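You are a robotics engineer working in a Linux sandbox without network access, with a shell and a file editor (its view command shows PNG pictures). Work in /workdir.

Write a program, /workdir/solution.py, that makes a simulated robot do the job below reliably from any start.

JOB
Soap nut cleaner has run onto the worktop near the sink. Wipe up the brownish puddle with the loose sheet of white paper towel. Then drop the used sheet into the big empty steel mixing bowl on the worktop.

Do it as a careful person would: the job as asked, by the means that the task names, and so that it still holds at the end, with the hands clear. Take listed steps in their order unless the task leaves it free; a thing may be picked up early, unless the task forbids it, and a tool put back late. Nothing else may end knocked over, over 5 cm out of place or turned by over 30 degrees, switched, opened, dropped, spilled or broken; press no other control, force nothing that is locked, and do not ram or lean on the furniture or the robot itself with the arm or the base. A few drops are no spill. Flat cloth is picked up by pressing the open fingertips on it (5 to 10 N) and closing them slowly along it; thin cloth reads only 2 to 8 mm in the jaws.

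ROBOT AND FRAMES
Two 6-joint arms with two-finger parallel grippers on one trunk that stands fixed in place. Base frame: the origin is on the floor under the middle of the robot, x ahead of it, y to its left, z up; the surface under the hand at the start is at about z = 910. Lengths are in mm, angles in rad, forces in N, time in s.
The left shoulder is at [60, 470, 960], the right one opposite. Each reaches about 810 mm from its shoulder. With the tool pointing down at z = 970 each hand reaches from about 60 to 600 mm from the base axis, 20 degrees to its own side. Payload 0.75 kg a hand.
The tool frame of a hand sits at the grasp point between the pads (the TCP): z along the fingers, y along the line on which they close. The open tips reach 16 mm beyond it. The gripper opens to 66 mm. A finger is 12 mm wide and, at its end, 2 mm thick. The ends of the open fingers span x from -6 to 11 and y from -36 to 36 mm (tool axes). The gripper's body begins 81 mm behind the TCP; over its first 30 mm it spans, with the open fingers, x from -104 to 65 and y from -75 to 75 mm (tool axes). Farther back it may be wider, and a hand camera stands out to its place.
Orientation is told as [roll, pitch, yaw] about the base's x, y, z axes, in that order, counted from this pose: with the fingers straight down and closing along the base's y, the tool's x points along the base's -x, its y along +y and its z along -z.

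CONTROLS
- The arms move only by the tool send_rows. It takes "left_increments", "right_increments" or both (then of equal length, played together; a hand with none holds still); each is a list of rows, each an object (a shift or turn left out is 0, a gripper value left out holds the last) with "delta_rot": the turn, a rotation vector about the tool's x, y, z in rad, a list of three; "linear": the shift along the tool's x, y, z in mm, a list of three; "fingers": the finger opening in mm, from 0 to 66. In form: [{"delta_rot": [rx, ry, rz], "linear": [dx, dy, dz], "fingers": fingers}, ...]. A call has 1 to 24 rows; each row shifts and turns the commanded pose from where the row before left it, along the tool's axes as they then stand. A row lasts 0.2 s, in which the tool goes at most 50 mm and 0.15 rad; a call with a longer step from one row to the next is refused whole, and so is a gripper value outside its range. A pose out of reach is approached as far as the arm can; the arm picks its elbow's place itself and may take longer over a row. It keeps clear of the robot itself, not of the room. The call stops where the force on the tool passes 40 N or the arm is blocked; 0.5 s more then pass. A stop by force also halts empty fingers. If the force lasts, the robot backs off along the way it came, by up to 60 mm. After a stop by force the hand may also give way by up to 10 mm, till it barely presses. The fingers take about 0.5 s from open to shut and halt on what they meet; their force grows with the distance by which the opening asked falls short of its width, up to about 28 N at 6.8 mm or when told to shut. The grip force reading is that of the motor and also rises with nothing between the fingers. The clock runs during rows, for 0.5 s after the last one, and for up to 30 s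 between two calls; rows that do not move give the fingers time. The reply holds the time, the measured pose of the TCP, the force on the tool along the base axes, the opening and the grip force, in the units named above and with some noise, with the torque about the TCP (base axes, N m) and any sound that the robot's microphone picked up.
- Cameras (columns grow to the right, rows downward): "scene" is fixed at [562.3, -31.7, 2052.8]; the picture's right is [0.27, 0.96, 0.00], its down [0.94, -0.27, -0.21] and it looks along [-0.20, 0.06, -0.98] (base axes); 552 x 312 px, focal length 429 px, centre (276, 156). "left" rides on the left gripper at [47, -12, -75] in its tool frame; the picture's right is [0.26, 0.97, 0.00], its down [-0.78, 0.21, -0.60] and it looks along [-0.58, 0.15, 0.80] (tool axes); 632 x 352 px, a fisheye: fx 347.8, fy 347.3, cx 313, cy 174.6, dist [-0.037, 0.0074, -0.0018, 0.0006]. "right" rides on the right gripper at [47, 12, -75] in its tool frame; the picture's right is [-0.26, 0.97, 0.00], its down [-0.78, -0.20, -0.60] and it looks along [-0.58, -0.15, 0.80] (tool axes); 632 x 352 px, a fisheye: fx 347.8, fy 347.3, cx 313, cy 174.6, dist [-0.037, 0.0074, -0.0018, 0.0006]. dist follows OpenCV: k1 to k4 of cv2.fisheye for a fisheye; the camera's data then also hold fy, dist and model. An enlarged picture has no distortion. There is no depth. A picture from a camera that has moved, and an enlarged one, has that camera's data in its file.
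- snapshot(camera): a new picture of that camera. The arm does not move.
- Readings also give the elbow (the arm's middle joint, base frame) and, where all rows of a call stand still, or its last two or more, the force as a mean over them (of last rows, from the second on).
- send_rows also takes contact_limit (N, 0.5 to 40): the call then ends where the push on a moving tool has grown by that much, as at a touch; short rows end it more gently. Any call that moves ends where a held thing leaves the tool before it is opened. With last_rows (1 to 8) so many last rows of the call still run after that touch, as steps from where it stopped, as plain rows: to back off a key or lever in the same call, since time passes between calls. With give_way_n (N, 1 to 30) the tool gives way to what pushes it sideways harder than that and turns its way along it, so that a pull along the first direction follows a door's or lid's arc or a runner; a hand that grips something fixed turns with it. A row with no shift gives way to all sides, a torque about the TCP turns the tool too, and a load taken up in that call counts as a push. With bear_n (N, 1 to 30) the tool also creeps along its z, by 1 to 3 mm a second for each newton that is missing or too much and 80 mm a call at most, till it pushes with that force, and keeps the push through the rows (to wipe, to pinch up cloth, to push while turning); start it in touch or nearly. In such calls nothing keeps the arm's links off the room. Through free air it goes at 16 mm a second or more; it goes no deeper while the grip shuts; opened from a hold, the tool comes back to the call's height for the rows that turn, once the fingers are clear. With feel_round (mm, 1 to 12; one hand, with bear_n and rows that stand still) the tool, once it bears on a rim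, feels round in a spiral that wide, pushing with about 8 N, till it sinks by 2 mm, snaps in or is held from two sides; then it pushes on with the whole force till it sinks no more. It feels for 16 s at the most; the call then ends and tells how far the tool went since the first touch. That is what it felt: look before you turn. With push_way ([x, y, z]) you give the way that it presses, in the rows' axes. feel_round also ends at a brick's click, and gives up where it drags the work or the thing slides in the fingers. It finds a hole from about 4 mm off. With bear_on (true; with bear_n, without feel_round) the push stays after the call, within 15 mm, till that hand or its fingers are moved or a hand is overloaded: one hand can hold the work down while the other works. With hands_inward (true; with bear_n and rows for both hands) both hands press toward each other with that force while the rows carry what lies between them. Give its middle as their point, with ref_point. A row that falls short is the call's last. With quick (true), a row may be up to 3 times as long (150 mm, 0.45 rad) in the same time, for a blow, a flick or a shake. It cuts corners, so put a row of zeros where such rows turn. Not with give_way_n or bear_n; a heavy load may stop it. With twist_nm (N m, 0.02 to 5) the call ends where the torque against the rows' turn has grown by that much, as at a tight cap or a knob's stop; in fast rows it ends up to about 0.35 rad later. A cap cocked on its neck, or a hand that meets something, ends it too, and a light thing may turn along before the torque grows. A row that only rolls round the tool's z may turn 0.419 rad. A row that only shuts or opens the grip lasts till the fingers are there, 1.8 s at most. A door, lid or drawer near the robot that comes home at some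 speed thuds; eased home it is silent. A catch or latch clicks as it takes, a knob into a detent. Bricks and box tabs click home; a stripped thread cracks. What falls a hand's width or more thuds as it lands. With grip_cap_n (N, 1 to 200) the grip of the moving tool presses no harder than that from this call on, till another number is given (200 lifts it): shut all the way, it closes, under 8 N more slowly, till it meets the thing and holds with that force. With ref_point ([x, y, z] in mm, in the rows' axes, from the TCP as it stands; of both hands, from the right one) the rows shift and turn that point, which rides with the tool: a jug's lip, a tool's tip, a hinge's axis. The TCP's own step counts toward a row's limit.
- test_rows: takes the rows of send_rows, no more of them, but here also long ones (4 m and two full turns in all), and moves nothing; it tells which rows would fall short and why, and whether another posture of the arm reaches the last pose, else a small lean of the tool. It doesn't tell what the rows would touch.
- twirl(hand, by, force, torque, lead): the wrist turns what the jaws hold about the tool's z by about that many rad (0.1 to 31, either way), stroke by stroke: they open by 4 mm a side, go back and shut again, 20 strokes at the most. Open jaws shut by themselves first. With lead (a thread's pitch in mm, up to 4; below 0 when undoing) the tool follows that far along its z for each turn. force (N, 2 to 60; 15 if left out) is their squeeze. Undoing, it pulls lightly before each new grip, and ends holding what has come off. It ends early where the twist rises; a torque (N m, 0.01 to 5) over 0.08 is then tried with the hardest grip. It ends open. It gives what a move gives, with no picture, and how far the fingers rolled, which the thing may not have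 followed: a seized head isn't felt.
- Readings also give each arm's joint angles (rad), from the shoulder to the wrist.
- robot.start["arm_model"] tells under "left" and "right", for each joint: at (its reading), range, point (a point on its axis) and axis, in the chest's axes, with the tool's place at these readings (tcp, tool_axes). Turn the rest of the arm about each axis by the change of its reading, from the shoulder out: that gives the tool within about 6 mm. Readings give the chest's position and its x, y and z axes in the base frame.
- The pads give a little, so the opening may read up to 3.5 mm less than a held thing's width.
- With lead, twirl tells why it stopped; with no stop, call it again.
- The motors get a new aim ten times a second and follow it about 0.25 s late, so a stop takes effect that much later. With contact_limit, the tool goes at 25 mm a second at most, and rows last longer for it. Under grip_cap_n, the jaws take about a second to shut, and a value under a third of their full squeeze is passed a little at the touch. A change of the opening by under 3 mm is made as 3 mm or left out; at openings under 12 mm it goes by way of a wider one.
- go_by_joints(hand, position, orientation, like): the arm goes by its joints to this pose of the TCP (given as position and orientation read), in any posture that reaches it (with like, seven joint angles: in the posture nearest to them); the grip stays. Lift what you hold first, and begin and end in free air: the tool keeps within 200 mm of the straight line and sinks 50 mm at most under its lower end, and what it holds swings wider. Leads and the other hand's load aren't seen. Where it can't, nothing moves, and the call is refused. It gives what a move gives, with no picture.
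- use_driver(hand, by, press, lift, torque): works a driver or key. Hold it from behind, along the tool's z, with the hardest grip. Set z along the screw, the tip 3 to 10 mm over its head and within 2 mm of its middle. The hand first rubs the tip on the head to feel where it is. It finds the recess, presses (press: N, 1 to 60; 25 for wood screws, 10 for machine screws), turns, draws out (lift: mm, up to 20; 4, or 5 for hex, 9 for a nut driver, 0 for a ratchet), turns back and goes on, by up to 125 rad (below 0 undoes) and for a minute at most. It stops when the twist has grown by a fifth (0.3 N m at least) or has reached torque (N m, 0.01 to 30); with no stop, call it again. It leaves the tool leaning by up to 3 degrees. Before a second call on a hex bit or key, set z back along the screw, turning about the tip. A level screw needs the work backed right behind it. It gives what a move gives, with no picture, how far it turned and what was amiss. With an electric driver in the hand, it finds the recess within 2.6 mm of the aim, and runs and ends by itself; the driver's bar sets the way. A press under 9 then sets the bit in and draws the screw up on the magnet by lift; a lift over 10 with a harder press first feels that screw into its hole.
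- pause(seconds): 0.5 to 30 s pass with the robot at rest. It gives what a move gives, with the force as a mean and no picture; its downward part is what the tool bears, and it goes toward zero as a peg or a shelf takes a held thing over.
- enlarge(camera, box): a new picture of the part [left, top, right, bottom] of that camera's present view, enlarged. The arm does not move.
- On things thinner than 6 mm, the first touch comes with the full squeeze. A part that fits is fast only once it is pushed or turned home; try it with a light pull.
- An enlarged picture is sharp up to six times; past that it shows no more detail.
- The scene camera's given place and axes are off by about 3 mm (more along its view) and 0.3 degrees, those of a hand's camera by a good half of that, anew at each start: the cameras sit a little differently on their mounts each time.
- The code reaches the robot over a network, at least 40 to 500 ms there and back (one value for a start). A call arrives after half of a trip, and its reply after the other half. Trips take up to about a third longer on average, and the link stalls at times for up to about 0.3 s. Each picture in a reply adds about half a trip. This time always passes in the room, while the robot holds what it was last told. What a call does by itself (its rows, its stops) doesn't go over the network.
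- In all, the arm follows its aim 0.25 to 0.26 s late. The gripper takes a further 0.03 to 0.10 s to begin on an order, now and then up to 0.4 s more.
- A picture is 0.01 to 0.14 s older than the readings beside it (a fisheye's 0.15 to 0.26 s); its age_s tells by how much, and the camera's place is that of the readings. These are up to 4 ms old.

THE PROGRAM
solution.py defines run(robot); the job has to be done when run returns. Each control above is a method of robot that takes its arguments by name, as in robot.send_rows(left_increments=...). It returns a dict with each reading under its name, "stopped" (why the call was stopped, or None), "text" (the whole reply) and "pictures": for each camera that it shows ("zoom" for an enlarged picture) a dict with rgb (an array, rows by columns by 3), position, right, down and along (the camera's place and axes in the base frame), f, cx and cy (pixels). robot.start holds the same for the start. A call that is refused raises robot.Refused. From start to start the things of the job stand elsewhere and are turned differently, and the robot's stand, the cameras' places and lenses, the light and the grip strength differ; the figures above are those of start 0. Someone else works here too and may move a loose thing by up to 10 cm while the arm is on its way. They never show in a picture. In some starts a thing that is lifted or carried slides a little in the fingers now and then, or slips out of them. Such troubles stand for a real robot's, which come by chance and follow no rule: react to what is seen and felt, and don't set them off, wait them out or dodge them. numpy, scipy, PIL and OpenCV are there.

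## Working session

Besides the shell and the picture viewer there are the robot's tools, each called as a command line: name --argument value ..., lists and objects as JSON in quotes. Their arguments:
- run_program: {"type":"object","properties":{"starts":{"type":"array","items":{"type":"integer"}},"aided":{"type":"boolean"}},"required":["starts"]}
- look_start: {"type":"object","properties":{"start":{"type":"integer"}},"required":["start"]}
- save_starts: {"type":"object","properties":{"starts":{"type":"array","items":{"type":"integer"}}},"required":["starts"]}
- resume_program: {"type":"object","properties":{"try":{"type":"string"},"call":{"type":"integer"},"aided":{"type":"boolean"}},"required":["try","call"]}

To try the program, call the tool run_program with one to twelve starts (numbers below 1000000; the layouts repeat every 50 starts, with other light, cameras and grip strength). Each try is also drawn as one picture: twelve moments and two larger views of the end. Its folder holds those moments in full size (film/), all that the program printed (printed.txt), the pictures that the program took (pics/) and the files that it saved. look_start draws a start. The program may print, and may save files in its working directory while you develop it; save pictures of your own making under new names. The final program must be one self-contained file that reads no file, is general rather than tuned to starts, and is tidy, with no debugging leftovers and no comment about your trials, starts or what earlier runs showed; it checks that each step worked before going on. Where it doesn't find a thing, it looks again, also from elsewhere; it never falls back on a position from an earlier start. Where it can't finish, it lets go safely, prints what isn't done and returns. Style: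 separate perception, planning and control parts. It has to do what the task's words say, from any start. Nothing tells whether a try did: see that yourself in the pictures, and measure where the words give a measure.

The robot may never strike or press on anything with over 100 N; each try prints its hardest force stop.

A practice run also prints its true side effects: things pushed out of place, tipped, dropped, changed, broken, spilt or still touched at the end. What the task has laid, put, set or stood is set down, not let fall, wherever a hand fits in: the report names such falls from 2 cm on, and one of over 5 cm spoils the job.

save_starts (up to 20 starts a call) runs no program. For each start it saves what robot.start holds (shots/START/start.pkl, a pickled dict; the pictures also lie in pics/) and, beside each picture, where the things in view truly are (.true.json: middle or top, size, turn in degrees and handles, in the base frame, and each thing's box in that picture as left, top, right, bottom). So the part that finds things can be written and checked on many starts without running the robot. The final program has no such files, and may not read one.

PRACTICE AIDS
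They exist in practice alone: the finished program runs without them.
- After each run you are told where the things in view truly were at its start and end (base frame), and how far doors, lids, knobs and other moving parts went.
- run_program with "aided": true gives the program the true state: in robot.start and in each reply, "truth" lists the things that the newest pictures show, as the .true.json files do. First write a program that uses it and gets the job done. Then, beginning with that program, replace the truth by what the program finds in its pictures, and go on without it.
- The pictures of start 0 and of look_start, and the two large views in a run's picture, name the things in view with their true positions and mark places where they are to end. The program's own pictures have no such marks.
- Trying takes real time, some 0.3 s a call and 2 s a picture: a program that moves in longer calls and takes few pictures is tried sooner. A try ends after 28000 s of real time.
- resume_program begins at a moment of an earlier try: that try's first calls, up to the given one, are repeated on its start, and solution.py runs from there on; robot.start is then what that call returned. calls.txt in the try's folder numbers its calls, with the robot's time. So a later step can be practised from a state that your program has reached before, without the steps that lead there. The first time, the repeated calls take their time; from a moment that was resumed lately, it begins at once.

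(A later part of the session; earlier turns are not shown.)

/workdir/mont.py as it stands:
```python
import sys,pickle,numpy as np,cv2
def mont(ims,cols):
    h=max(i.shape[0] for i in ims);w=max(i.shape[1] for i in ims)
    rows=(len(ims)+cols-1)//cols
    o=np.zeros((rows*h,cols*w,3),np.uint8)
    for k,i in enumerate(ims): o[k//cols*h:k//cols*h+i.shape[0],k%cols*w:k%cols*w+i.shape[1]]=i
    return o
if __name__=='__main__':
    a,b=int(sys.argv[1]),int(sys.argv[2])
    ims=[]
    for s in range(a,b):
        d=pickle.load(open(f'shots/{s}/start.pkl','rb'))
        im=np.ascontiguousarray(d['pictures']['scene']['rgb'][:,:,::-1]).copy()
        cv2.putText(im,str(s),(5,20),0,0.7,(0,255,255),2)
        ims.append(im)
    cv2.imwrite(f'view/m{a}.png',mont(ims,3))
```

View /workdir/runs/007_start2/film.png

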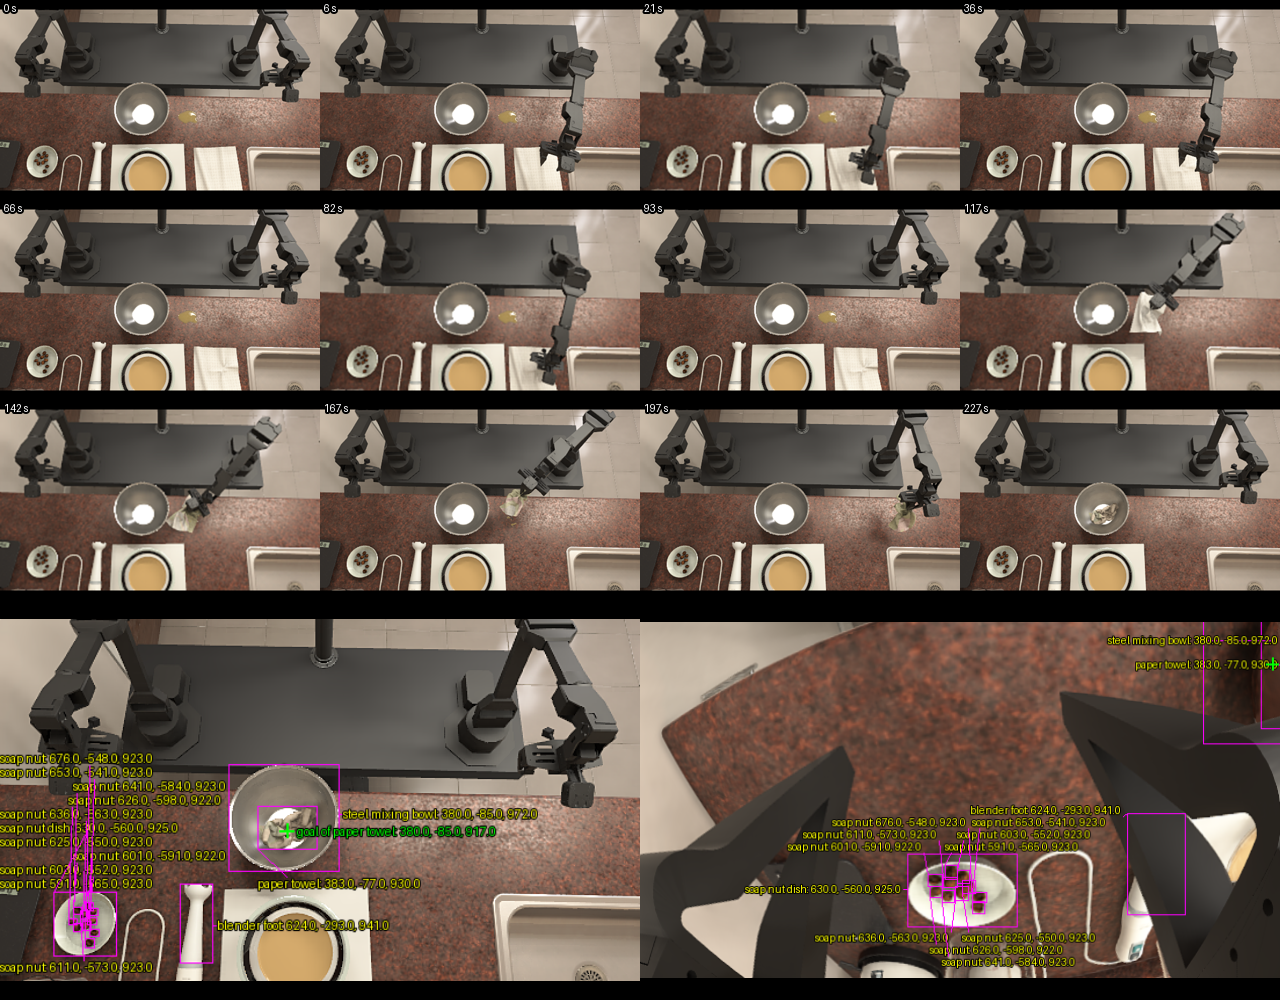

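```bash
cd /workdir && ls && cat build.sh && cat src/a_head.py src/b_perc.py
```

```text
__pycache__
build.sh
hull.py
kin.py
lib0.py
mont.py
mp.py
pics
rect.py
runs
shots
solution.py
src
start0
stats.py
tperc.py
tplan.py
view
#!/bin/bash
cd /workdir; cat src/a_head.py src/b_perc.py src/c_plan.py src/d_ctrl.py src/e_job.py > solution.py
for f in "$@"; do cat src/$f.py >> solution.py; done
python3 -c "import ast;ast.parse(open('solution.py').read())"
"""Wipe up the puddle with the loose paper towel, then drop the sheet into the steel bowl.

Lengths are in mm and places in the base frame. The file has four parts:
perception (pictures to places), planning (places to poses and strokes),
control (poses to robot calls) and the job, which checks every step.
"""
from dataclasses import dataclass
from itertools import product

import cv2
import numpy as np
from scipy.spatial.transform import Rotation

TOP_Z = 910.0
BOWL_RADIUS = 130.0
RIM_Z = TOP_Z + 125.0
SHEET_HANG = 135.0


class Trouble(Exception):
    """A step did not work; the job takes stock and tries again."""


class GiveUp(Exception):
    """The job cannot be finished."""


# ---------------------------------------------------------------- perception

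def project(picture, points):
    """Pixel columns and rows of base-frame points in a pinhole or fisheye picture."""
    rays = np.asarray(points, float) - picture["position"]
    x, y, z = (rays @ np.asarray(picture[axis]) for axis in ("right", "down", "along"))
    if picture.get("model") == "fisheye":
        off_axis = np.maximum(np.hypot(x, y), 1e-6)
        angle = np.arctan2(off_axis, z)
        bent = angle * (1 + sum(k * angle ** (2 * i + 2) for i, k in enumerate(picture["dist"])))
        scale = bent / off_axis
    else:
        scale = 1 / np.maximum(z, 1e-6)
    return (picture["cx"] + picture["f"] * x * scale,
            picture["cy"] + picture.get("fy", picture["f"]) * y * scale)


def white_gains(picture):
    """Colour gains that make the brightest things in the picture a neutral white."""
    pixels = picture["rgb"].reshape(-1, 3).astype(np.float32)
    brightness = pixels.sum(axis=1)
    low, high = np.percentile(brightness, [96, 99.5])
    return 0.92 / pixels[(brightness >= low) & (brightness <= high)].mean(axis=0)


def to_lab(rgb, gains):
    return cv2.cvtColor(np.clip(rgb * gains, 0, 1).astype(np.float32), cv2.COLOR_RGB2LAB)


class Grid:
    """A rectangle of a level plane, with rows along x and columns along y."""

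    def __init__(self, low, high, step):
        self.low, self.step = np.asarray(low, float), step
        axes = [np.arange(a, b, step) for a, b in zip(low, high)]
        self.xy = np.stack(np.meshgrid(*axes, indexing="ij"), axis=-1)
        self.shape = self.xy.shape[:2]

    def points(self, z):
        return np.dstack([self.xy, np.full(self.shape, z)])

    def near(self, centre, radius):
        return np.linalg.norm(self.xy - centre, axis=-1) < radius

    def read(self, layer, xy):
        """The layer's values at places, from the nearest cells."""
        index = np.rint((np.asarray(xy) - self.low) / self.step).astype(int)
        index = np.clip(index, 0, np.array(self.shape) - 1)
        return layer[index[..., 0], index[..., 1]]

    def depth(self, mask):
        """How far inside the mask each cell lies."""
        padded = np.pad(mask, 1).astype(np.uint8)
        return cv2.distanceTransform(padded, cv2.DIST_L2, 5)[1:-1, 1:-1] * self.step

    def grow(self, mask, by):
        return cv2.distanceTransform((~mask).astype(np.uint8), cv2.DIST_L2, 5) * self.step <= by

    def opened(self, mask, radius):
        return self.grow(self.depth(mask) > radius, radius) & mask

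    def closed(self, mask, radius):
        return ~self.grow(~self.grow(mask, radius), radius)

    def blobs(self, mask, least_area):
        count, labels, stats, _ = cv2.connectedComponentsWithStats(mask.astype(np.uint8))
        areas = stats[:, cv2.CC_STAT_AREA] * self.step ** 2
        return [labels == i for i in range(1, count) if areas[i] >= least_area]


class TopView:
    """Scene pictures laid flat on a level plane, in white-balanced Lab colours."""

    def __init__(self, grid, pictures, gains, z=TOP_Z):
        self.grid, self.z, self.eye = grid, z, np.asarray(pictures[0]["position"])
        self.lab = np.zeros(grid.shape + (3,), np.float32)
        self.seen = np.zeros(grid.shape, bool)
        for picture in pictures:
            u, v = (c.astype(np.float32) - 0.5 for c in project(picture, grid.points(z)))
            height, width = picture["rgb"].shape[:2]
            inside = (u >= 0) & (u <= width - 1) & (v >= 0) & (v <= height - 1)
            flat = cv2.remap(to_lab(picture["rgb"], gains), u, v, cv2.INTER_LINEAR,
                             borderMode=cv2.BORDER_REPLICATE)
            fresh = ~self.seen & (inside | (picture is pictures[-1]))
            self.lab[fresh] = flat[fresh]
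            self.seen |= inside

    def smooth(self, sigma):
        """Lightness, redness and yellowness, blurred over sigma mm."""
        return cv2.split(cv2.GaussianBlur(self.lab, (0, 0), sigma / self.grid.step))

    def stone(self):
        """The bare red stone of the worktop."""
        light, red, yellow = self.smooth(4)
        mask = (red > 5) & (yellow - red < 9) & (red > 0.085 * light)
        return self.grid.opened(self.grid.closed(mask, 5), 6) & self.seen

    def white(self):
        light, red, yellow = self.smooth(2)
        return self.grid.closed((light > 79) & (np.hypot(red, yellow) < 10), 5) & self.seen

    def pale(self):
        """Whatever could be paper, dry or stained."""
        light, red, yellow = self.smooth(3)
        return (light > 48) & (red < 0.085 * light) & (yellow - red < 27) & self.seen

    def liquid(self):
        light, red, yellow = self.smooth(0.8)
        return (yellow - red > 17) & (yellow > 17) & (light > 30) & self.seen

    def hidden_by_bowl(self, bowl, margin):
        """The cells that the bowl covers or hides, as the camera sees it."""
        mask = np.zeros(self.grid.shape, bool)
        for z in np.linspace(TOP_Z, RIM_Z, 6):
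            scale = (self.eye[2] - self.z) / (self.eye[2] - z)
            centre = self.eye[:2] + (bowl - self.eye[:2]) * scale
            mask |= self.grid.near(centre, bowl_radius_at(z) * scale + margin)
        return mask

    def share_of_stone_round(self, blob, stone):
        ring = self.grid.grow(blob, 25) & ~self.grid.grow(blob, 8) & self.seen
        return stone[ring].mean() if ring.any() else 0.0


def bowl_radius_at(z):
    """An upper bound of the bowl's outer radius at a height."""
    return np.clip(75 + 0.75 * (z - TOP_Z), 75, BOWL_RADIUS)


def find_flat_sheet(view):
    """The outline of the clean sheet: plain white, wider than a hand, with stone round it."""
    grid, white, stone = view.grid, view.white(), view.stone()
    depth = grid.depth(white)
    best, best_score = None, 0.35
    for core in grid.blobs(depth > 62, 100):
        blob = grid.opened(grid.grow(core, 110) & view.pale(), 25)
        score = view.share_of_stone_round(blob, stone)
        if depth[core].max() < 150 and score > best_score:
            best, best_score = blob, score
    return best


def find_fallen_sheet(view, first, was_free, bowl):
    """The outline of paper in any shape, where the first view showed something else."""
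    grid = view.grid
    changed = np.linalg.norm(np.dstack(view.smooth(4)) - np.dstack(first.smooth(4)), axis=-1) > 14
    paper = view.pale() & (was_free | changed) & ~view.hidden_by_bowl(bowl, 8)
    blobs = grid.blobs(grid.opened(grid.closed(paper, 6), 10), 1500)
    return max(blobs, key=np.count_nonzero, default=None)


def thickest_place(grid, outline):
    """The middle of an outline, or the place near it that is farthest from its border."""
    depth = grid.depth(outline)
    inner = grid.xy[depth > 0.8 * depth.max()]
    return inner[np.linalg.norm(inner - grid.xy[outline].mean(axis=0), axis=1).argmin()]


def sheet_has_moved(before, now, outline):
    """Whether stone shows where the sheet lay, or white paper on the stone beside it."""
    grid = now.grid
    bared = (grid.depth(outline) > 6) & now.stone()
    covered = grid.grow(outline, 110) & (grid.depth(before.stone()) > 6) & now.white()
    return np.count_nonzero(bared | covered) * grid.step ** 2 > 2000


def find_drops(view, where):
    """The places of all liquid in a close view, and its area."""
    grid = view.grid
    drops = grid.blobs(view.liquid() & where, 4)
    wet = np.any(drops, axis=0) if drops else np.zeros(grid.shape, bool)
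    return grid.xy[wet], np.count_nonzero(wet) * grid.step ** 2


def paper_in_bowl(view, empty, bowl):
    """The area of new paper inside the rim, from close views of the bowl now and when empty."""
    grid = view.grid
    light, _, yellow = view.smooth(2)
    light_before, _, yellow_before = empty.smooth(2)
    changed = (np.abs(light - light_before) > 14) | (yellow - yellow_before > 7)
    paper = view.pale() & changed & grid.near(bowl, BOWL_RADIUS - 8)
    return np.count_nonzero(grid.opened(grid.closed(paper, 5), 10)) * grid.step ** 2


def find_puddle(view):
    """The outline of the largest yellow-brown patch that lies on bare stone."""
    grid, stone = view.grid, view.stone()
    patches = [blob for blob in grid.blobs(grid.closed(view.liquid(), 4), 600)
               if view.share_of_stone_round(blob, stone) > 0.6]
    plain = [blob for blob in patches if np.median(view.lab[blob][:, 2]) < 45]
    return max(plain, key=lambda blob: blob.sum() * view.share_of_stone_round(blob, stone) ** 4,
               default=None)


def find_bowl(view, last=None):
    """The middle of the steel bowl: a round rim with grey inside, in a view at rim height."""
    grid = view.grid
    light, red, yellow = view.smooth(1.5)
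    slopes = [(cv2.Sobel(c, cv2.CV_32F, 0, 1) / 8, cv2.Sobel(c, cv2.CV_32F, 1, 0) / 8)
              for c in (light, 2 * red)]
    support = np.zeros(grid.shape, np.float32)
    angles = np.linspace(0, 2 * np.pi, 72, endpoint=False)
    for cos, sin in zip(np.cos(angles), np.sin(angles)):
        across = sum(np.abs(dx * cos + dy * sin) - 2 * np.abs(dy * cos - dx * sin)
                     for dx, dy in slopes)
        edge = np.clip(across / (1.5 * grid.step), 0, 1).astype(np.float32) * view.seen
        edge = cv2.dilate(edge, np.ones((3, 3), np.uint8))
        reach = (BOWL_RADIUS - 2) / grid.step
        shift = np.array([[1, 0, -reach * sin], [0, 1, -reach * cos]], np.float32)
        support += cv2.warpAffine(edge, shift, grid.shape[::-1]) / len(angles)
    support = cv2.GaussianBlur(support, (0, 0), 1)
    if last is None:
        size = int(1.3 * BOWL_RADIUS / grid.step)
        steel = (np.hypot(red, yellow) < 8) & view.seen
        support *= cv2.blur(steel.astype(np.float32), (size, size)) > 0.8
    else:
        support *= grid.near(last, 125)
    peak = np.unravel_index(support.argmax(), grid.shape)
    return grid.xy[peak] if support[peak] > 0.62 else None


class Eyes:
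    """Takes pictures and lays them flat."""

    CLOSE_UP_MM_PER_PIXEL = 0.9

    def __init__(self, robot):
        self.robot = robot
        self.scene = robot.start["pictures"]["scene"]
        self.gains = white_gains(self.scene)
        self.grid = Grid((100, -650), (900, 700), 2.0)

    def look(self, camera="scene"):
        """The whole work area, at the height of the worktop and at that of the bowl's rim."""
        picture = self.robot.snapshot(camera=camera)["pictures"][camera]
        gains = self.gains if camera == "scene" else white_gains(picture)
        return tuple(TopView(self.grid, [picture], gains, z) for z in (TOP_Z, RIM_Z))

    def look_closely(self, middle, half_size, z=TOP_Z):
        """A fine view of a rectangle, put together from enlarged scene pictures."""
        grid = Grid(middle - half_size, middle + half_size, 1.0)
        height, width = self.scene["rgb"].shape[:2]
        size = np.array([width, height])
        pixels = np.stack(project(self.scene, grid.points(z)), axis=-1).reshape(-1, 2)
        low, high = np.clip([pixels.min(axis=0) - 2, pixels.max(axis=0) + 2], 0, size)
        distance = np.linalg.norm(self.scene["position"] - np.append(middle, z))
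        tile = size * min(1.0, self.CLOSE_UP_MM_PER_PIXEL * self.scene["f"] / distance)
        counts = np.ceil((high - low) / (tile - 4)).astype(int)
        if counts.min() < 1:
            return TopView(grid, [self.scene], self.gains, z)
        across, down = (np.linspace(a, b, n + 1) for a, b, n in zip(low, high, counts))
        boxes = [np.clip([[left - 2, top - 2], [right + 2, bottom + 2]], 0, size)
                 for left, right in zip(across, across[1:]) for top, bottom in zip(down, down[1:])]
        pictures = [self.robot.enlarge(camera="scene", box=[int(c) for c in box.flat])
                    ["pictures"]["zoom"] for box in boxes]
        return TopView(grid, pictures, self.gains, z)
```

```bash
cd /workdir && cat src/c_plan.py src/d_ctrl.py
```

```text
# ------------------------------------------------------------------ planning

FINGERS_DOWN = np.diag([-1.0, 1.0, -1.0])
TOUCH_Z = TOP_Z + 19
HOVER_Z = TOUCH_Z + 20
CARRY_Z = TOP_Z + 200
OVER_RIM_Z = RIM_Z + SHEET_HANG + 20
SAG = 22.0


def box_points(xs, ys, zs):
    axes = [np.linspace(a, b, int(np.ceil((b - a) / 30)) + 1) for a, b in (xs, ys, zs)]
    return np.stack(np.meshgrid(*axes), axis=-1).reshape(-1, 3)


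HAND_BODY = np.vstack([box_points((-30, 30), (-78, 78), (-125, -81)),
                       box_points((-110, 65), (-35, 35), (-150, -81)),
                       box_points((-70, 45), (-45, 45), (-240, -150))])
HAND = np.vstack([HAND_BODY, box_points((-6, 11), (-36, 36), (-30, 16)),
                  box_points((-20, 20), (-65, 65), (-81, -45))])


@dataclass
class Pose:
    position: np.ndarray
    axes: np.ndarray

    def shifted(self, by):
        return Pose(self.position + by, self.axes)


def attitude(heading, lean):
    """Tool axes with the fingers leaning out along a heading, by so many degrees."""
    return Rotation.from_euler("ZY", [heading, -np.radians(lean)]).as_matrix() @ FINGERS_DOWN


class Reach:
    """What one arm can reach. Leaning the hand outward lengthens it."""

    EASY, UTMOST = 0.94, 0.98

    def __init__(self, model, chest):
        joints = np.array(model["point"]) + chest
        self.shoulder, elbow, wrist = joints[1], joints[3], joints[5]
        self.length = np.linalg.norm(elbow - self.shoulder) + np.linalg.norm(wrist - elbow)
        self.hand_length = np.linalg.norm(np.array(model["tcp"]) + chest - wrist)

    def distance(self, xy):
        return np.linalg.norm(xy - self.shoulder[:2])

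    def outward(self, xy):
        return (xy - self.shoulder[:2]) / self.distance(xy)

    def heading(self, xy):
        return np.arctan2(*self.outward(xy)[::-1])

    def stretch(self, positions, axes):
        wrists = positions - self.hand_length * axes[:, 2]
        return np.linalg.norm(wrists - self.shoulder, axis=-1) / self.length

    def pose(self, xy, z, least_lean=20, most_lean=90):
        """The most upright pose that reaches a place with ease, else one that just does."""
        position = np.append(xy, z)
        for lean in np.arange(least_lean, most_lean + 0.1):
            axes = attitude(self.heading(xy), lean)
            if self.stretch(position, axes) <= self.EASY:
                break
        return Pose(position, axes) if self.stretch(position, axes) <= self.UTMOST else None

    def pose_towards(self, xy, z, least_lean=20, most_lean=90):
        """Like pose, but drawn in towards the shoulder as far as it has to be."""
        for short in np.arange(0, self.distance(xy), 5.0):
            pose = self.pose(xy - short * self.outward(xy), z, least_lean, most_lean)
            if pose is not None:
                return pose
        raise GiveUp("a place is out of reach")


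def clear_of_bowl(positions, axes, bowl, margin):
    """For each position, whether the whole hand stays outside the bowl."""
    points = np.atleast_2d(positions)[:, None, :] + HAND @ axes.T
    beside = np.linalg.norm(points[..., :2] - bowl, axis=-1) - bowl_radius_at(points[..., 2])
    return (np.maximum(beside, points[..., 2] - RIM_Z) > margin).all(axis=1)


def plan_pinch(reach, grid, outline, bowl):
    """The pose at the worktop that pinches the sheet as near its middle as can be."""
    middle = thickest_place(grid, outline)
    depth = grid.depth(outline)
    places = grid.xy[::2, ::2][depth[::2, ::2] > min(30, 0.4 * depth.max())]
    places = np.vstack([middle, places[np.linalg.norm(places - middle, axis=1).argsort()]])
    for xy in places:
        pose = reach.pose(xy, TOUCH_Z, most_lean=32)
        if pose is not None and clear_of_bowl(pose.position, pose.axes, bowl, 15)[0]:
            return pose
    return None


def plan_lanes(wet, shift):
    """Corners of a path that runs to and fro along y over the wet places, and past them."""
    spacing, overrun = 34.0, 38.0
    low, span = wet[:, 0].min(), np.ptp(wet[:, 0]) + 1
    bands = ((wet[:, 0] - low) / span * np.ceil(span / spacing)).astype(int)
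    corners = []
    for number, band in enumerate(np.unique(bands)):
        (x0, y0), (x1, y1) = wet[bands == band].min(axis=0), wet[bands == band].max(axis=0)
        x = (x0 + x1) / 2 + shift
        lane = [(x, y1 + overrun), (x, y0 - overrun)]
        corners += lane[::-1] if number % 2 else lane
    if len(corners) == 2:
        corners.append(corners[0])
    return np.array(corners)


def resample(path, step):
    """Points along a path, at most a step apart."""
    pieces = [np.linspace(a, b, int(np.ceil(np.linalg.norm(b - a) / step)) + 1)[1:]
              for a, b in zip(path, path[1:])]
    return np.vstack([path[:1]] + pieces)


def plan_wipe(reach, corners, free_places, bowl):
    """The hand's axes and its path, kept on free worktop, in reach and clear of the bowl."""
    wish = resample(corners, 8.0)
    near = np.all((free_places > wish.min(axis=0) - 60) & (free_places < wish.max(axis=0) + 60), 1)
    places = np.column_stack([free_places[near], np.full(np.count_nonzero(near), TOUCH_Z)])
    gaps = np.linalg.norm((wish[:, None] - places[:, :2]) * (3, 1), axis=-1)
    by_bowl = np.linalg.norm(places[:, :2] - bowl, axis=1) < BOWL_RADIUS + 140
    plans = []
    for lean, swing in product((22, 28, 34), (0, -20, 20)):
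        axes = attitude(reach.heading(wish.mean(axis=0)) + np.radians(swing), lean)
        usable = reach.stretch(places, axes) <= reach.UTMOST - 0.015
        usable[by_bowl] &= clear_of_bowl(places[by_bowl], axes, bowl, 18)
        if usable.any():
            misses, nearest = gaps[:, usable].min(axis=1), gaps[:, usable].argmin(axis=1)
            path = np.where(misses[:, None] < 7, wish, places[usable][nearest, :2])
            plans.append((misses.mean() + 0.12 * lean + 0.06 * abs(swing), axes, path))
    if not plans:
        raise GiveUp("the hand cannot get at the liquid")
    _, axes, path = min(plans, key=lambda plan: plan[0])
    return axes, resample(path, 10.0)


def plan_drop(reach, bowl):
    """Poses above the bowl and low in its mouth, or None where the arm is too short."""
    outward, heading = reach.outward(bowl), reach.heading(bowl)
    entry = reach.pose_towards(bowl - 20 * outward, OVER_RIM_Z)
    if np.linalg.norm(entry.position[:2] - bowl) > 65:
        return None
    for short, stretch in ((20, reach.EASY), (20, reach.UTMOST), (35, reach.UTMOST)):
        for lean in range(20, 81):
            axes = attitude(heading, lean)
            z = RIM_Z + max(5, 20 - (HAND_BODY @ axes[2]).min())
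            position = np.append(bowl - short * outward, z)
            if reach.stretch(position + (0, 0, SAG), axes) <= stretch:
                return entry, Pose(position, axes)
    return None


def plan_hand_over(giver, taker, free_places, near, bowl):
    """The free place nearest to another where one arm can lay the sheet and the other pinch it."""
    for xy in free_places[np.linalg.norm(free_places - near, axis=1).argsort()]:
        poses = [reach.pose(xy, TOUCH_Z, most_lean=28) for reach in (giver, taker)]
        if all(pose is not None and clear_of_bowl(pose.position, pose.axes, bowl, 40)[0]
               for pose in poses):
            return poses[0]
    raise GiveUp("no place is in reach of both hands")


# ------------------------------------------------------------------- control

class Arm:
    """One arm: keeps track of the commanded pose and turns poses into rows."""

    OPEN = 66.0
    ROWS_A_CALL = 24

    def __init__(self, robot, side):
        self.robot, self.side, self.reply = robot, side, robot.start
        self.reach = Reach(robot.start["arm_model"][side], np.array(robot.start["chest position"]))
        self.aim = self.measured()
        self.shut = False
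        self.rest = Pose(self.reach.shoulder + (240, 0, 200), FINGERS_DOWN)

    def reading(self, name):
        return self.reply[f"{self.side}_{name}"]

    def measured(self):
        turn = Rotation.from_euler("xyz", self.reading("orientation")).as_matrix()
        return Pose(np.array(self.reading("position")), turn @ FINGERS_DOWN)

    def holds(self):
        return self.shut and self.reading("gripper_width") > 0.6

    def play(self, rows, **options):
        held = self.holds()
        for first in range(0, len(rows), self.ROWS_A_CALL):
            chunk = {f"{self.side}_increments": rows[first:first + self.ROWS_A_CALL]}
            self.reply = self.robot.send_rows(**chunk, **options)
            if self.reply["stopped"]:
                self.aim = self.measured()
                raise Trouble(self.reply["stopped"])
            if held and not self.holds():
                self.aim = self.measured()
                raise Trouble("the sheet has left the fingers")

    def move(self, *poses, step=30.0):
        """Straight lines through the poses, at most a step a row."""
        rows = []
        for pose in poses:
            shift = pose.position - self.aim.position
            turn = Rotation.from_matrix(self.aim.axes.T @ pose.axes).as_rotvec()
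            count = int(np.ceil(max(np.linalg.norm(shift) / step, np.linalg.norm(turn) / 0.12, 1)))
            for i in range(count):
                axes = self.aim.axes @ Rotation.from_rotvec(turn * i / count).as_matrix()
                rows.append({"linear": (axes.T @ shift / count).tolist(),
                             "delta_rot": (turn / count).tolist()})
            self.aim = pose
        self.play(rows)

    def sink_to(self, pose):
        """Comes down to a pose from above, without letting the soft joints sag below it."""
        self.move(pose.shifted((0, 0, SAG)), step=15)
        for _ in range(2):
            above = self.measured().position[2] - pose.position[2]
            if above > 6:
                self.move(self.aim.shifted((0, 0, 3 - above)), step=10)

    def lift(self, z=CARRY_Z):
        """Rises from a touch or a stop, and sets the commanded pose anew, which these blur."""
        here = self.measured().position
        self.aim = Pose(here, self.aim.axes)
        lean = np.degrees(np.arccos(-self.aim.axes[2, 2]))
        pose = self.reach.pose_towards(here[:2], max(z, here[2]), lean, max(lean, 45))
        self.move(pose, step=20)
        orientation = Rotation.from_matrix(pose.axes @ FINGERS_DOWN).as_euler("xyz")
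        try:
            self.reply = self.robot.go_by_joints(
                hand=self.side, position=pose.position.tolist(),
                orientation=orientation.tolist(), like=self.reading("joint angles"))
        except self.robot.Refused:
            self.aim = Pose(self.measured().position + (0, 0, SAG / 2), pose.axes)

    def bear(self, rows, force):
        """Plays rows while the fingertips press straight down."""
        self.play(rows, bear_n=force, push_way=(-self.aim.axes[2]).tolist())

    def touch_down(self, force):
        """Creeps down until the fingertips bear on the worktop."""
        for _ in range(6):
            before = self.measured().position[2]
            self.bear([{}] * 6, force)
            height = self.measured().position[2]
            if height < TOUCH_Z - 22:
                break
            if before - height < 1.0 and height < TOUCH_Z + 16:
                return
        raise Trouble("the fingertips did not come to bear on the worktop")

    def pinch(self, force):
        """Closes the fingers slowly along the sheet that they press on."""
        openings = np.linspace(self.OPEN, 0, 17)[1:]
        self.bear([{"fingers": float(opening)} for opening in openings] + [{}] * 3, force)
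        self.shut = True

    def stroke(self, path, force):
        steps = np.diff(path, axis=0) @ self.aim.axes[:2]
        self.bear([{"linear": step.tolist()} for step in steps], force)

    def open(self):
        self.shut = False
        if self.reading("gripper_width") < self.OPEN - 3:
            self.play([{"fingers": self.OPEN / 2}, {"fingers": self.OPEN}] + [{}] * 3)
```

```bash
cd /workdir && cat src/e_job.py src/z_dev.py; ls runs; cat mp.py
```

```text
# ----------------------------------------------------------------------- job

class Job:
    PINCH_FORCE = 7.0
    WIPE_FORCE = 5.0
    MOST_PASSES = 10
    MOST_TROUBLES = 14
    WIPE_ZONE = np.array([160.0, 210.0])
    BOWL_ZONE = np.array([140.0, 140.0])

    def __init__(self, robot):
        self.robot, self.eyes = robot, Eyes(robot)
        self.grid = self.eyes.grid
        self.arms = [Arm(robot, side) for side in ("left", "right")]
        self.bowl = None
        self.passes = self.missed_pinches = 0
        self.dry = self.delivered = False

    # Looking

    def views(self):
        """Ever new views of the worktop: from the scene camera, then from the hands."""
        for _ in range(2):
            yield self.eyes.look()
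        for arm in self.arms:
            if arm.holds():
                continue
            for share in (0.55, 0.15):
                xy = arm.rest.position[:2] * (1, share)
                arm.move(arm.reach.pose_towards(xy, TOP_Z + 330, least_lean=0, most_lean=15))
                yield self.eyes.look(arm.side)
            arm.move(arm.rest)
        yield self.eyes.look()

    def survey(self):
        """Finds the puddle and the bowl, and notes the free worktop."""
        for arm in self.arms:
            if np.linalg.norm(arm.aim.position - arm.rest.position) > 40:
                arm.move(arm.rest.shifted((0, 0, max(0, arm.aim.position[2] - arm.rest.position[2]))))
        self.first, puddle = None, None
        self.free = np.zeros(self.grid.shape, bool)
        for top, rim in self.views():
            self.first = self.first or top
            self.free |= top.stone()
            if puddle is None:
                puddle = find_puddle(top)
            if self.bowl is None:
                self.bowl = find_bowl(rim)
            if puddle is not None and self.bowl is not None:
                break
        else:
            raise GiveUp("the puddle or the steel bowl was not found")
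        sheet = find_flat_sheet(self.first)
        for outline in (puddle, sheet):
            if outline is not None:
                self.free |= self.grid.grow(outline, 14)
        self.free = self.grid.closed(self.free, 8)
        self.puddle = self.grid.xy[puddle].mean(axis=0)
        self.wet = self.grid.xy[self.grid.grow(puddle, 15)]
        self.empty_bowl = self.eyes.look_closely(self.bowl, self.BOWL_ZONE, RIM_Z)
        print(f"puddle at {self.puddle.round()}, bowl at {self.bowl.round()}")

    def free_places(self, margin):
        return self.grid.xy[::2, ::2][self.grid.depth(self.free)[::2, ::2] > margin]

    def follow_bowl(self, rim):
        """Notes where the bowl stands now, and tells whether it has been moved."""
        bowl = find_bowl(rim, self.bowl)
        if bowl is None or np.linalg.norm(bowl - self.bowl) < 10:
            return False
        print(f"the bowl now stands at {bowl.round()}")
        self.bowl = bowl
        return True

    def locate_sheet(self):
        for top, rim in self.views():
            self.follow_bowl(rim)
            outline = None if self.passes else find_flat_sheet(top)
            if outline is None:
                outline = find_fallen_sheet(top, self.first, self.free, self.bowl)
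            if outline is not None:
                return outline
        raise GiveUp("the sheet was not found")

    def sheet_is_in_bowl(self):
        top, rim = self.eyes.look()
        self.follow_bowl(rim)
        inside = paper_in_bowl(self.eyes.look_closely(self.bowl, self.BOWL_ZONE, RIM_Z),
                               self.empty_bowl, self.bowl)
        outside = find_fallen_sheet(top, self.first, self.free, self.bowl)
        print(f"paper in the bowl: {inside:.0f} mm2; outside it: {outside is not None}")
        return inside > 3000 and outside is None

    # Moving

    def travel(self, pose):
        """Goes to a pose in free air, higher up where the way leads past the bowl."""
        arm = self.arm
        start, end = arm.aim.position, pose.position
        way = np.linspace(start, end, 20)[1:-1]
        if np.linalg.norm(way[:, :2] - self.bowl, axis=1).min() < BOWL_RADIUS + 45:
            rises = [arm.reach.pose_towards(p[:2], OVER_RIM_Z)
                     for p in (start, end) if p[2] < OVER_RIM_Z - 10]
            arm.move(*rises, pose)
        else:
            arm.move(pose)

    def come_down(self, pose):
        """Goes to just above a pose at the worktop; False if the bowl was moved meanwhile."""
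        arm = self.arm
        lean = np.degrees(np.arccos(-pose.axes[2, 2]))
        self.travel(arm.reach.pose_towards(pose.position[:2], CARRY_Z, lean, max(lean, 45)))
        if self.follow_bowl(self.eyes.look()[1]):
            return False
        arm.move(pose.shifted((0, 0, HOVER_Z - TOUCH_Z)), step=20)
        return True

    def stand_aside(self):
        """Carries the sheet out of the camera's view of the wiped place."""
        arm = self.arm
        xy = self.puddle + (0, np.sign(arm.reach.shoulder[1]) * (self.WIPE_ZONE[1] + 130))
        by_bowl = np.linalg.norm(xy - self.bowl) < BOWL_RADIUS + 150
        self.travel(arm.reach.pose_towards(xy, OVER_RIM_Z if by_bowl else CARRY_Z))

    # Steps

    def fetch_sheet(self, arm=None):
        outline = self.locate_sheet()
        middle = thickest_place(self.grid, outline)
        before, _ = self.eyes.look()
        self.arm = arm = arm or min(self.arms, key=lambda a: a.reach.distance(middle))
        pose = plan_pinch(arm.reach, self.grid, outline, self.bowl)
        if pose is None:
            raise GiveUp("the sheet lies where the hand cannot get at it")
        print(f"pinching the sheet at {pose.position[:2].round()} with the {arm.side} hand")
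        roll = (0, 0, 4, -4)[self.missed_pinches % 4]
        pose.axes = pose.axes @ Rotation.from_euler("x", roll, degrees=True).as_matrix()
        force = self.PINCH_FORCE + min(3, 2 * self.missed_pinches)
        arm.open()
        if not self.come_down(pose):
            raise Trouble("the bowl was moved")
        if sheet_has_moved(before, self.eyes.look()[0], outline):
            raise Trouble("the sheet was moved")
        arm.touch_down(force)
        arm.pinch(force)
        if not arm.holds():
            self.missed_pinches += 1
            raise Trouble("the pinch caught nothing")
        arm.lift()
        self.missed_pinches = 0

    def wipe_once(self):
        """One pass over the wet places. The first begins by letting the sheet soak."""
        arm = self.arm
        corners = plan_lanes(self.wet, shift=(0, 0, 12, -12)[self.passes % 4])
        if self.passes == 0:
            corners = np.vstack([self.puddle, corners])
        axes, path = plan_wipe(arm.reach, corners, self.free_places(24), self.bowl)
        if not self.come_down(Pose(np.append(path[0], TOUCH_Z), axes)):
            return
        self.passes += 1
        arm.touch_down(self.WIPE_FORCE)
        if self.passes == 1:
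            arm.bear([{}] * 40, self.WIPE_FORCE)
        arm.stroke(path, self.WIPE_FORCE)
        arm.lift()

    def inspect(self):
        """Looks closely for liquid that is left."""
        self.stand_aside()
        self.follow_bowl(self.eyes.look()[1])
        view = self.eyes.look_closely(self.puddle, self.WIPE_ZONE)
        where = self.grid.read(self.free, view.grid.xy) & ~view.hidden_by_bowl(self.bowl, 4)
        self.wet, area = find_drops(view, where)
        print(f"after {self.passes} passes, {area:.0f} mm2 of liquid are left")
        self.dry = area <= (0 if self.passes < 5 else 30)

    def wipe_dry(self):
        if self.passes:
            self.inspect()
        while not self.dry and self.passes < self.MOST_PASSES:
            self.wipe_once()
            if self.passes:
                self.inspect()

    def hand_over(self):
        """Lays the sheet down for the other arm, which is nearer to the bowl."""
        giver = self.arm
        taker = next(arm for arm in self.arms if arm is not giver)
        if plan_drop(taker.reach, self.bowl) is None:
            raise GiveUp("the bowl is out of reach")
        pose = plan_hand_over(giver.reach, taker.reach, self.free_places(90), self.puddle, self.bowl)
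        if self.come_down(pose):
            giver.open()
            giver.lift()
            self.travel(giver.rest)
            self.fetch_sheet(taker)

    def deliver(self):
        """Lowers the sheet into the bowl and lets go; returns early if it has to plan anew."""
        arm = self.arm
        plan = plan_drop(arm.reach, self.bowl)
        if plan is None:
            self.hand_over()
            return
        entry, release = plan
        here = arm.aim.position[:2]
        gate = arm.reach.pose_towards(here + 0.3 * (self.bowl - here), OVER_RIM_Z, least_lean=30)
        arm.move(gate, entry, step=25)
        if self.follow_bowl(self.eyes.look()[1]):
            return
        arm.sink_to(release)
        arm.open()
        arm.move(entry, step=20)
        arm.move(gate, arm.rest, step=40)
        self.delivered = self.sheet_is_in_bowl()
        if not self.delivered:
            raise Trouble("the sheet does not lie in the bowl")

    def recover(self):
        """Frees the hand after a trouble; an empty one goes back to rest."""
        arm = self.arm
        if not arm.holds():
            arm.open()
        by_bowl = np.linalg.norm(arm.measured().position[:2] - self.bowl) < BOWL_RADIUS + 45
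        arm.lift(OVER_RIM_Z if by_bowl else CARRY_Z)
        if not arm.holds():
            self.travel(arm.rest)
            self.delivered = self.passes > 0 and self.sheet_is_in_bowl()

    def work(self):
        self.survey()
        troubles, upset = 0, False
        while not self.delivered:
            try:
                if upset:
                    self.recover()
                    upset = False
                elif not self.arm.holds():
                    self.fetch_sheet()
                else:
                    self.wipe_dry()
                    self.deliver()
            except Trouble as trouble:
                print(f"trouble: {trouble}")
                troubles, upset = troubles + 1, True
                if troubles > self.MOST_TROUBLES:
                    raise GiveUp("too many steps went wrong") from trouble

    def let_go(self):
        """Lays a held sheet on the worktop and takes the hand clear."""
        arm = self.arm
        if self.bowl is None:
            return
        arm.lift()
        if arm.holds():
            self.stand_aside()
            pose = arm.reach.pose_towards(arm.aim.position[:2], HOVER_Z + 20, most_lean=32)
            if clear_of_bowl(pose.position, pose.axes, self.bowl, 20)[0]:
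                arm.move(pose, step=20)
        arm.open()
        arm.lift()
        self.travel(arm.rest)


def run(robot):
    job = Job(robot)
    try:
        job.work()
    except (GiveUp, Trouble, robot.Refused) as reason:
        print(f"stopping: {reason}")
        try:
            job.let_go()
        except (GiveUp, Trouble, robot.Refused) as fault:
            print(f"could not clear the hand: {fault}")
    if not job.dry:
        print("not done: the puddle is not all wiped up")
    if not job.delivered:
        print("not done: the sheet is not in the steel bowl")
    if job.dry and job.delivered:
        print("done: the worktop is dry and the sheet lies in the steel bowl")


_run = run
class _Spy:
    def __init__(s, r): s._r = r; s.n = 0
    def __getattr__(s, k):
        v = getattr(s._r, k)
        if k in ('start', 'Refused') or not callable(v): return v
        def call(**kw):
            s.n += 1
            rep = v(**kw)
            if k in ('send_rows', 'go_by_joints', 'pause'):
                side = 'right' if 'right_increments' in kw or kw.get('hand') == 'right' else 'left'
                g = lambda n: rep[side + '_' + n]
                rows = kw.get(side + '_increments', [])
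                print(f"  #{s.n} {k[:4]} {side[0]} n={len(rows)} b={kw.get('bear_n','')} t={rep['time']} p={g('position')} F={g('wrist_force')} w={g('gripper_width')} g={g('grip_force')} {rep['stopped'] or ''}")
            return rep
        return call
def run(robot):
    spy = _Spy(robot)
    _run(spy)
    if DEV_LOOK:
        job = DEV_JOB[0]; arm = job.arms[0]
        xy = job.puddle + (-60, 110)
        arm.move(arm.reach.pose_towards(xy, 1150, 0, 10)); arm.move(arm.reach.pose_towards(xy, 1060, 0, 10)); robot.snapshot(camera='left')
        arm.move(arm.rest)
        job.eyes.look_closely(job.puddle, job.WIPE_ZONE)
DEV_JOB = []
DEV_LOOK = True
_init = Job.__init__
def _i(self, robot): _init(self, robot); DEV_JOB.append(self)
Job.__init__ = _i
002_start0
003_start0
004_start0
005_start0
006_start0
007_start1
007_start12
007_start2
007_start7
import sys,glob,cv2
from mont import mont
run=sys.argv[1];pat=sys.argv[2];cols=int(sys.argv[3]) if len(sys.argv)>3 else 3
fs=sorted(glob.glob(f'runs/{run}*/{pat}'))
if len(sys.argv)>4: fs=fs[int(sys.argv[4]):int(sys.argv[5])]
ims=[]
for f in fs:
    im=cv2.imread(f)
    if im.shape[1]>640: im=cv2.resize(im,None,fx=640/im.shape[1],fy=640/im.shape[1],interpolation=cv2.INTER_AREA)
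    cv2.putText(im,f.split('/')[1]+' '+f.split('/')[-1][:-4],(5,18),0,0.55,(0,255,255),2);ims.append(im)
cv2.imwrite('view/a.png',mont(ims,cols));print(len(fs))
```

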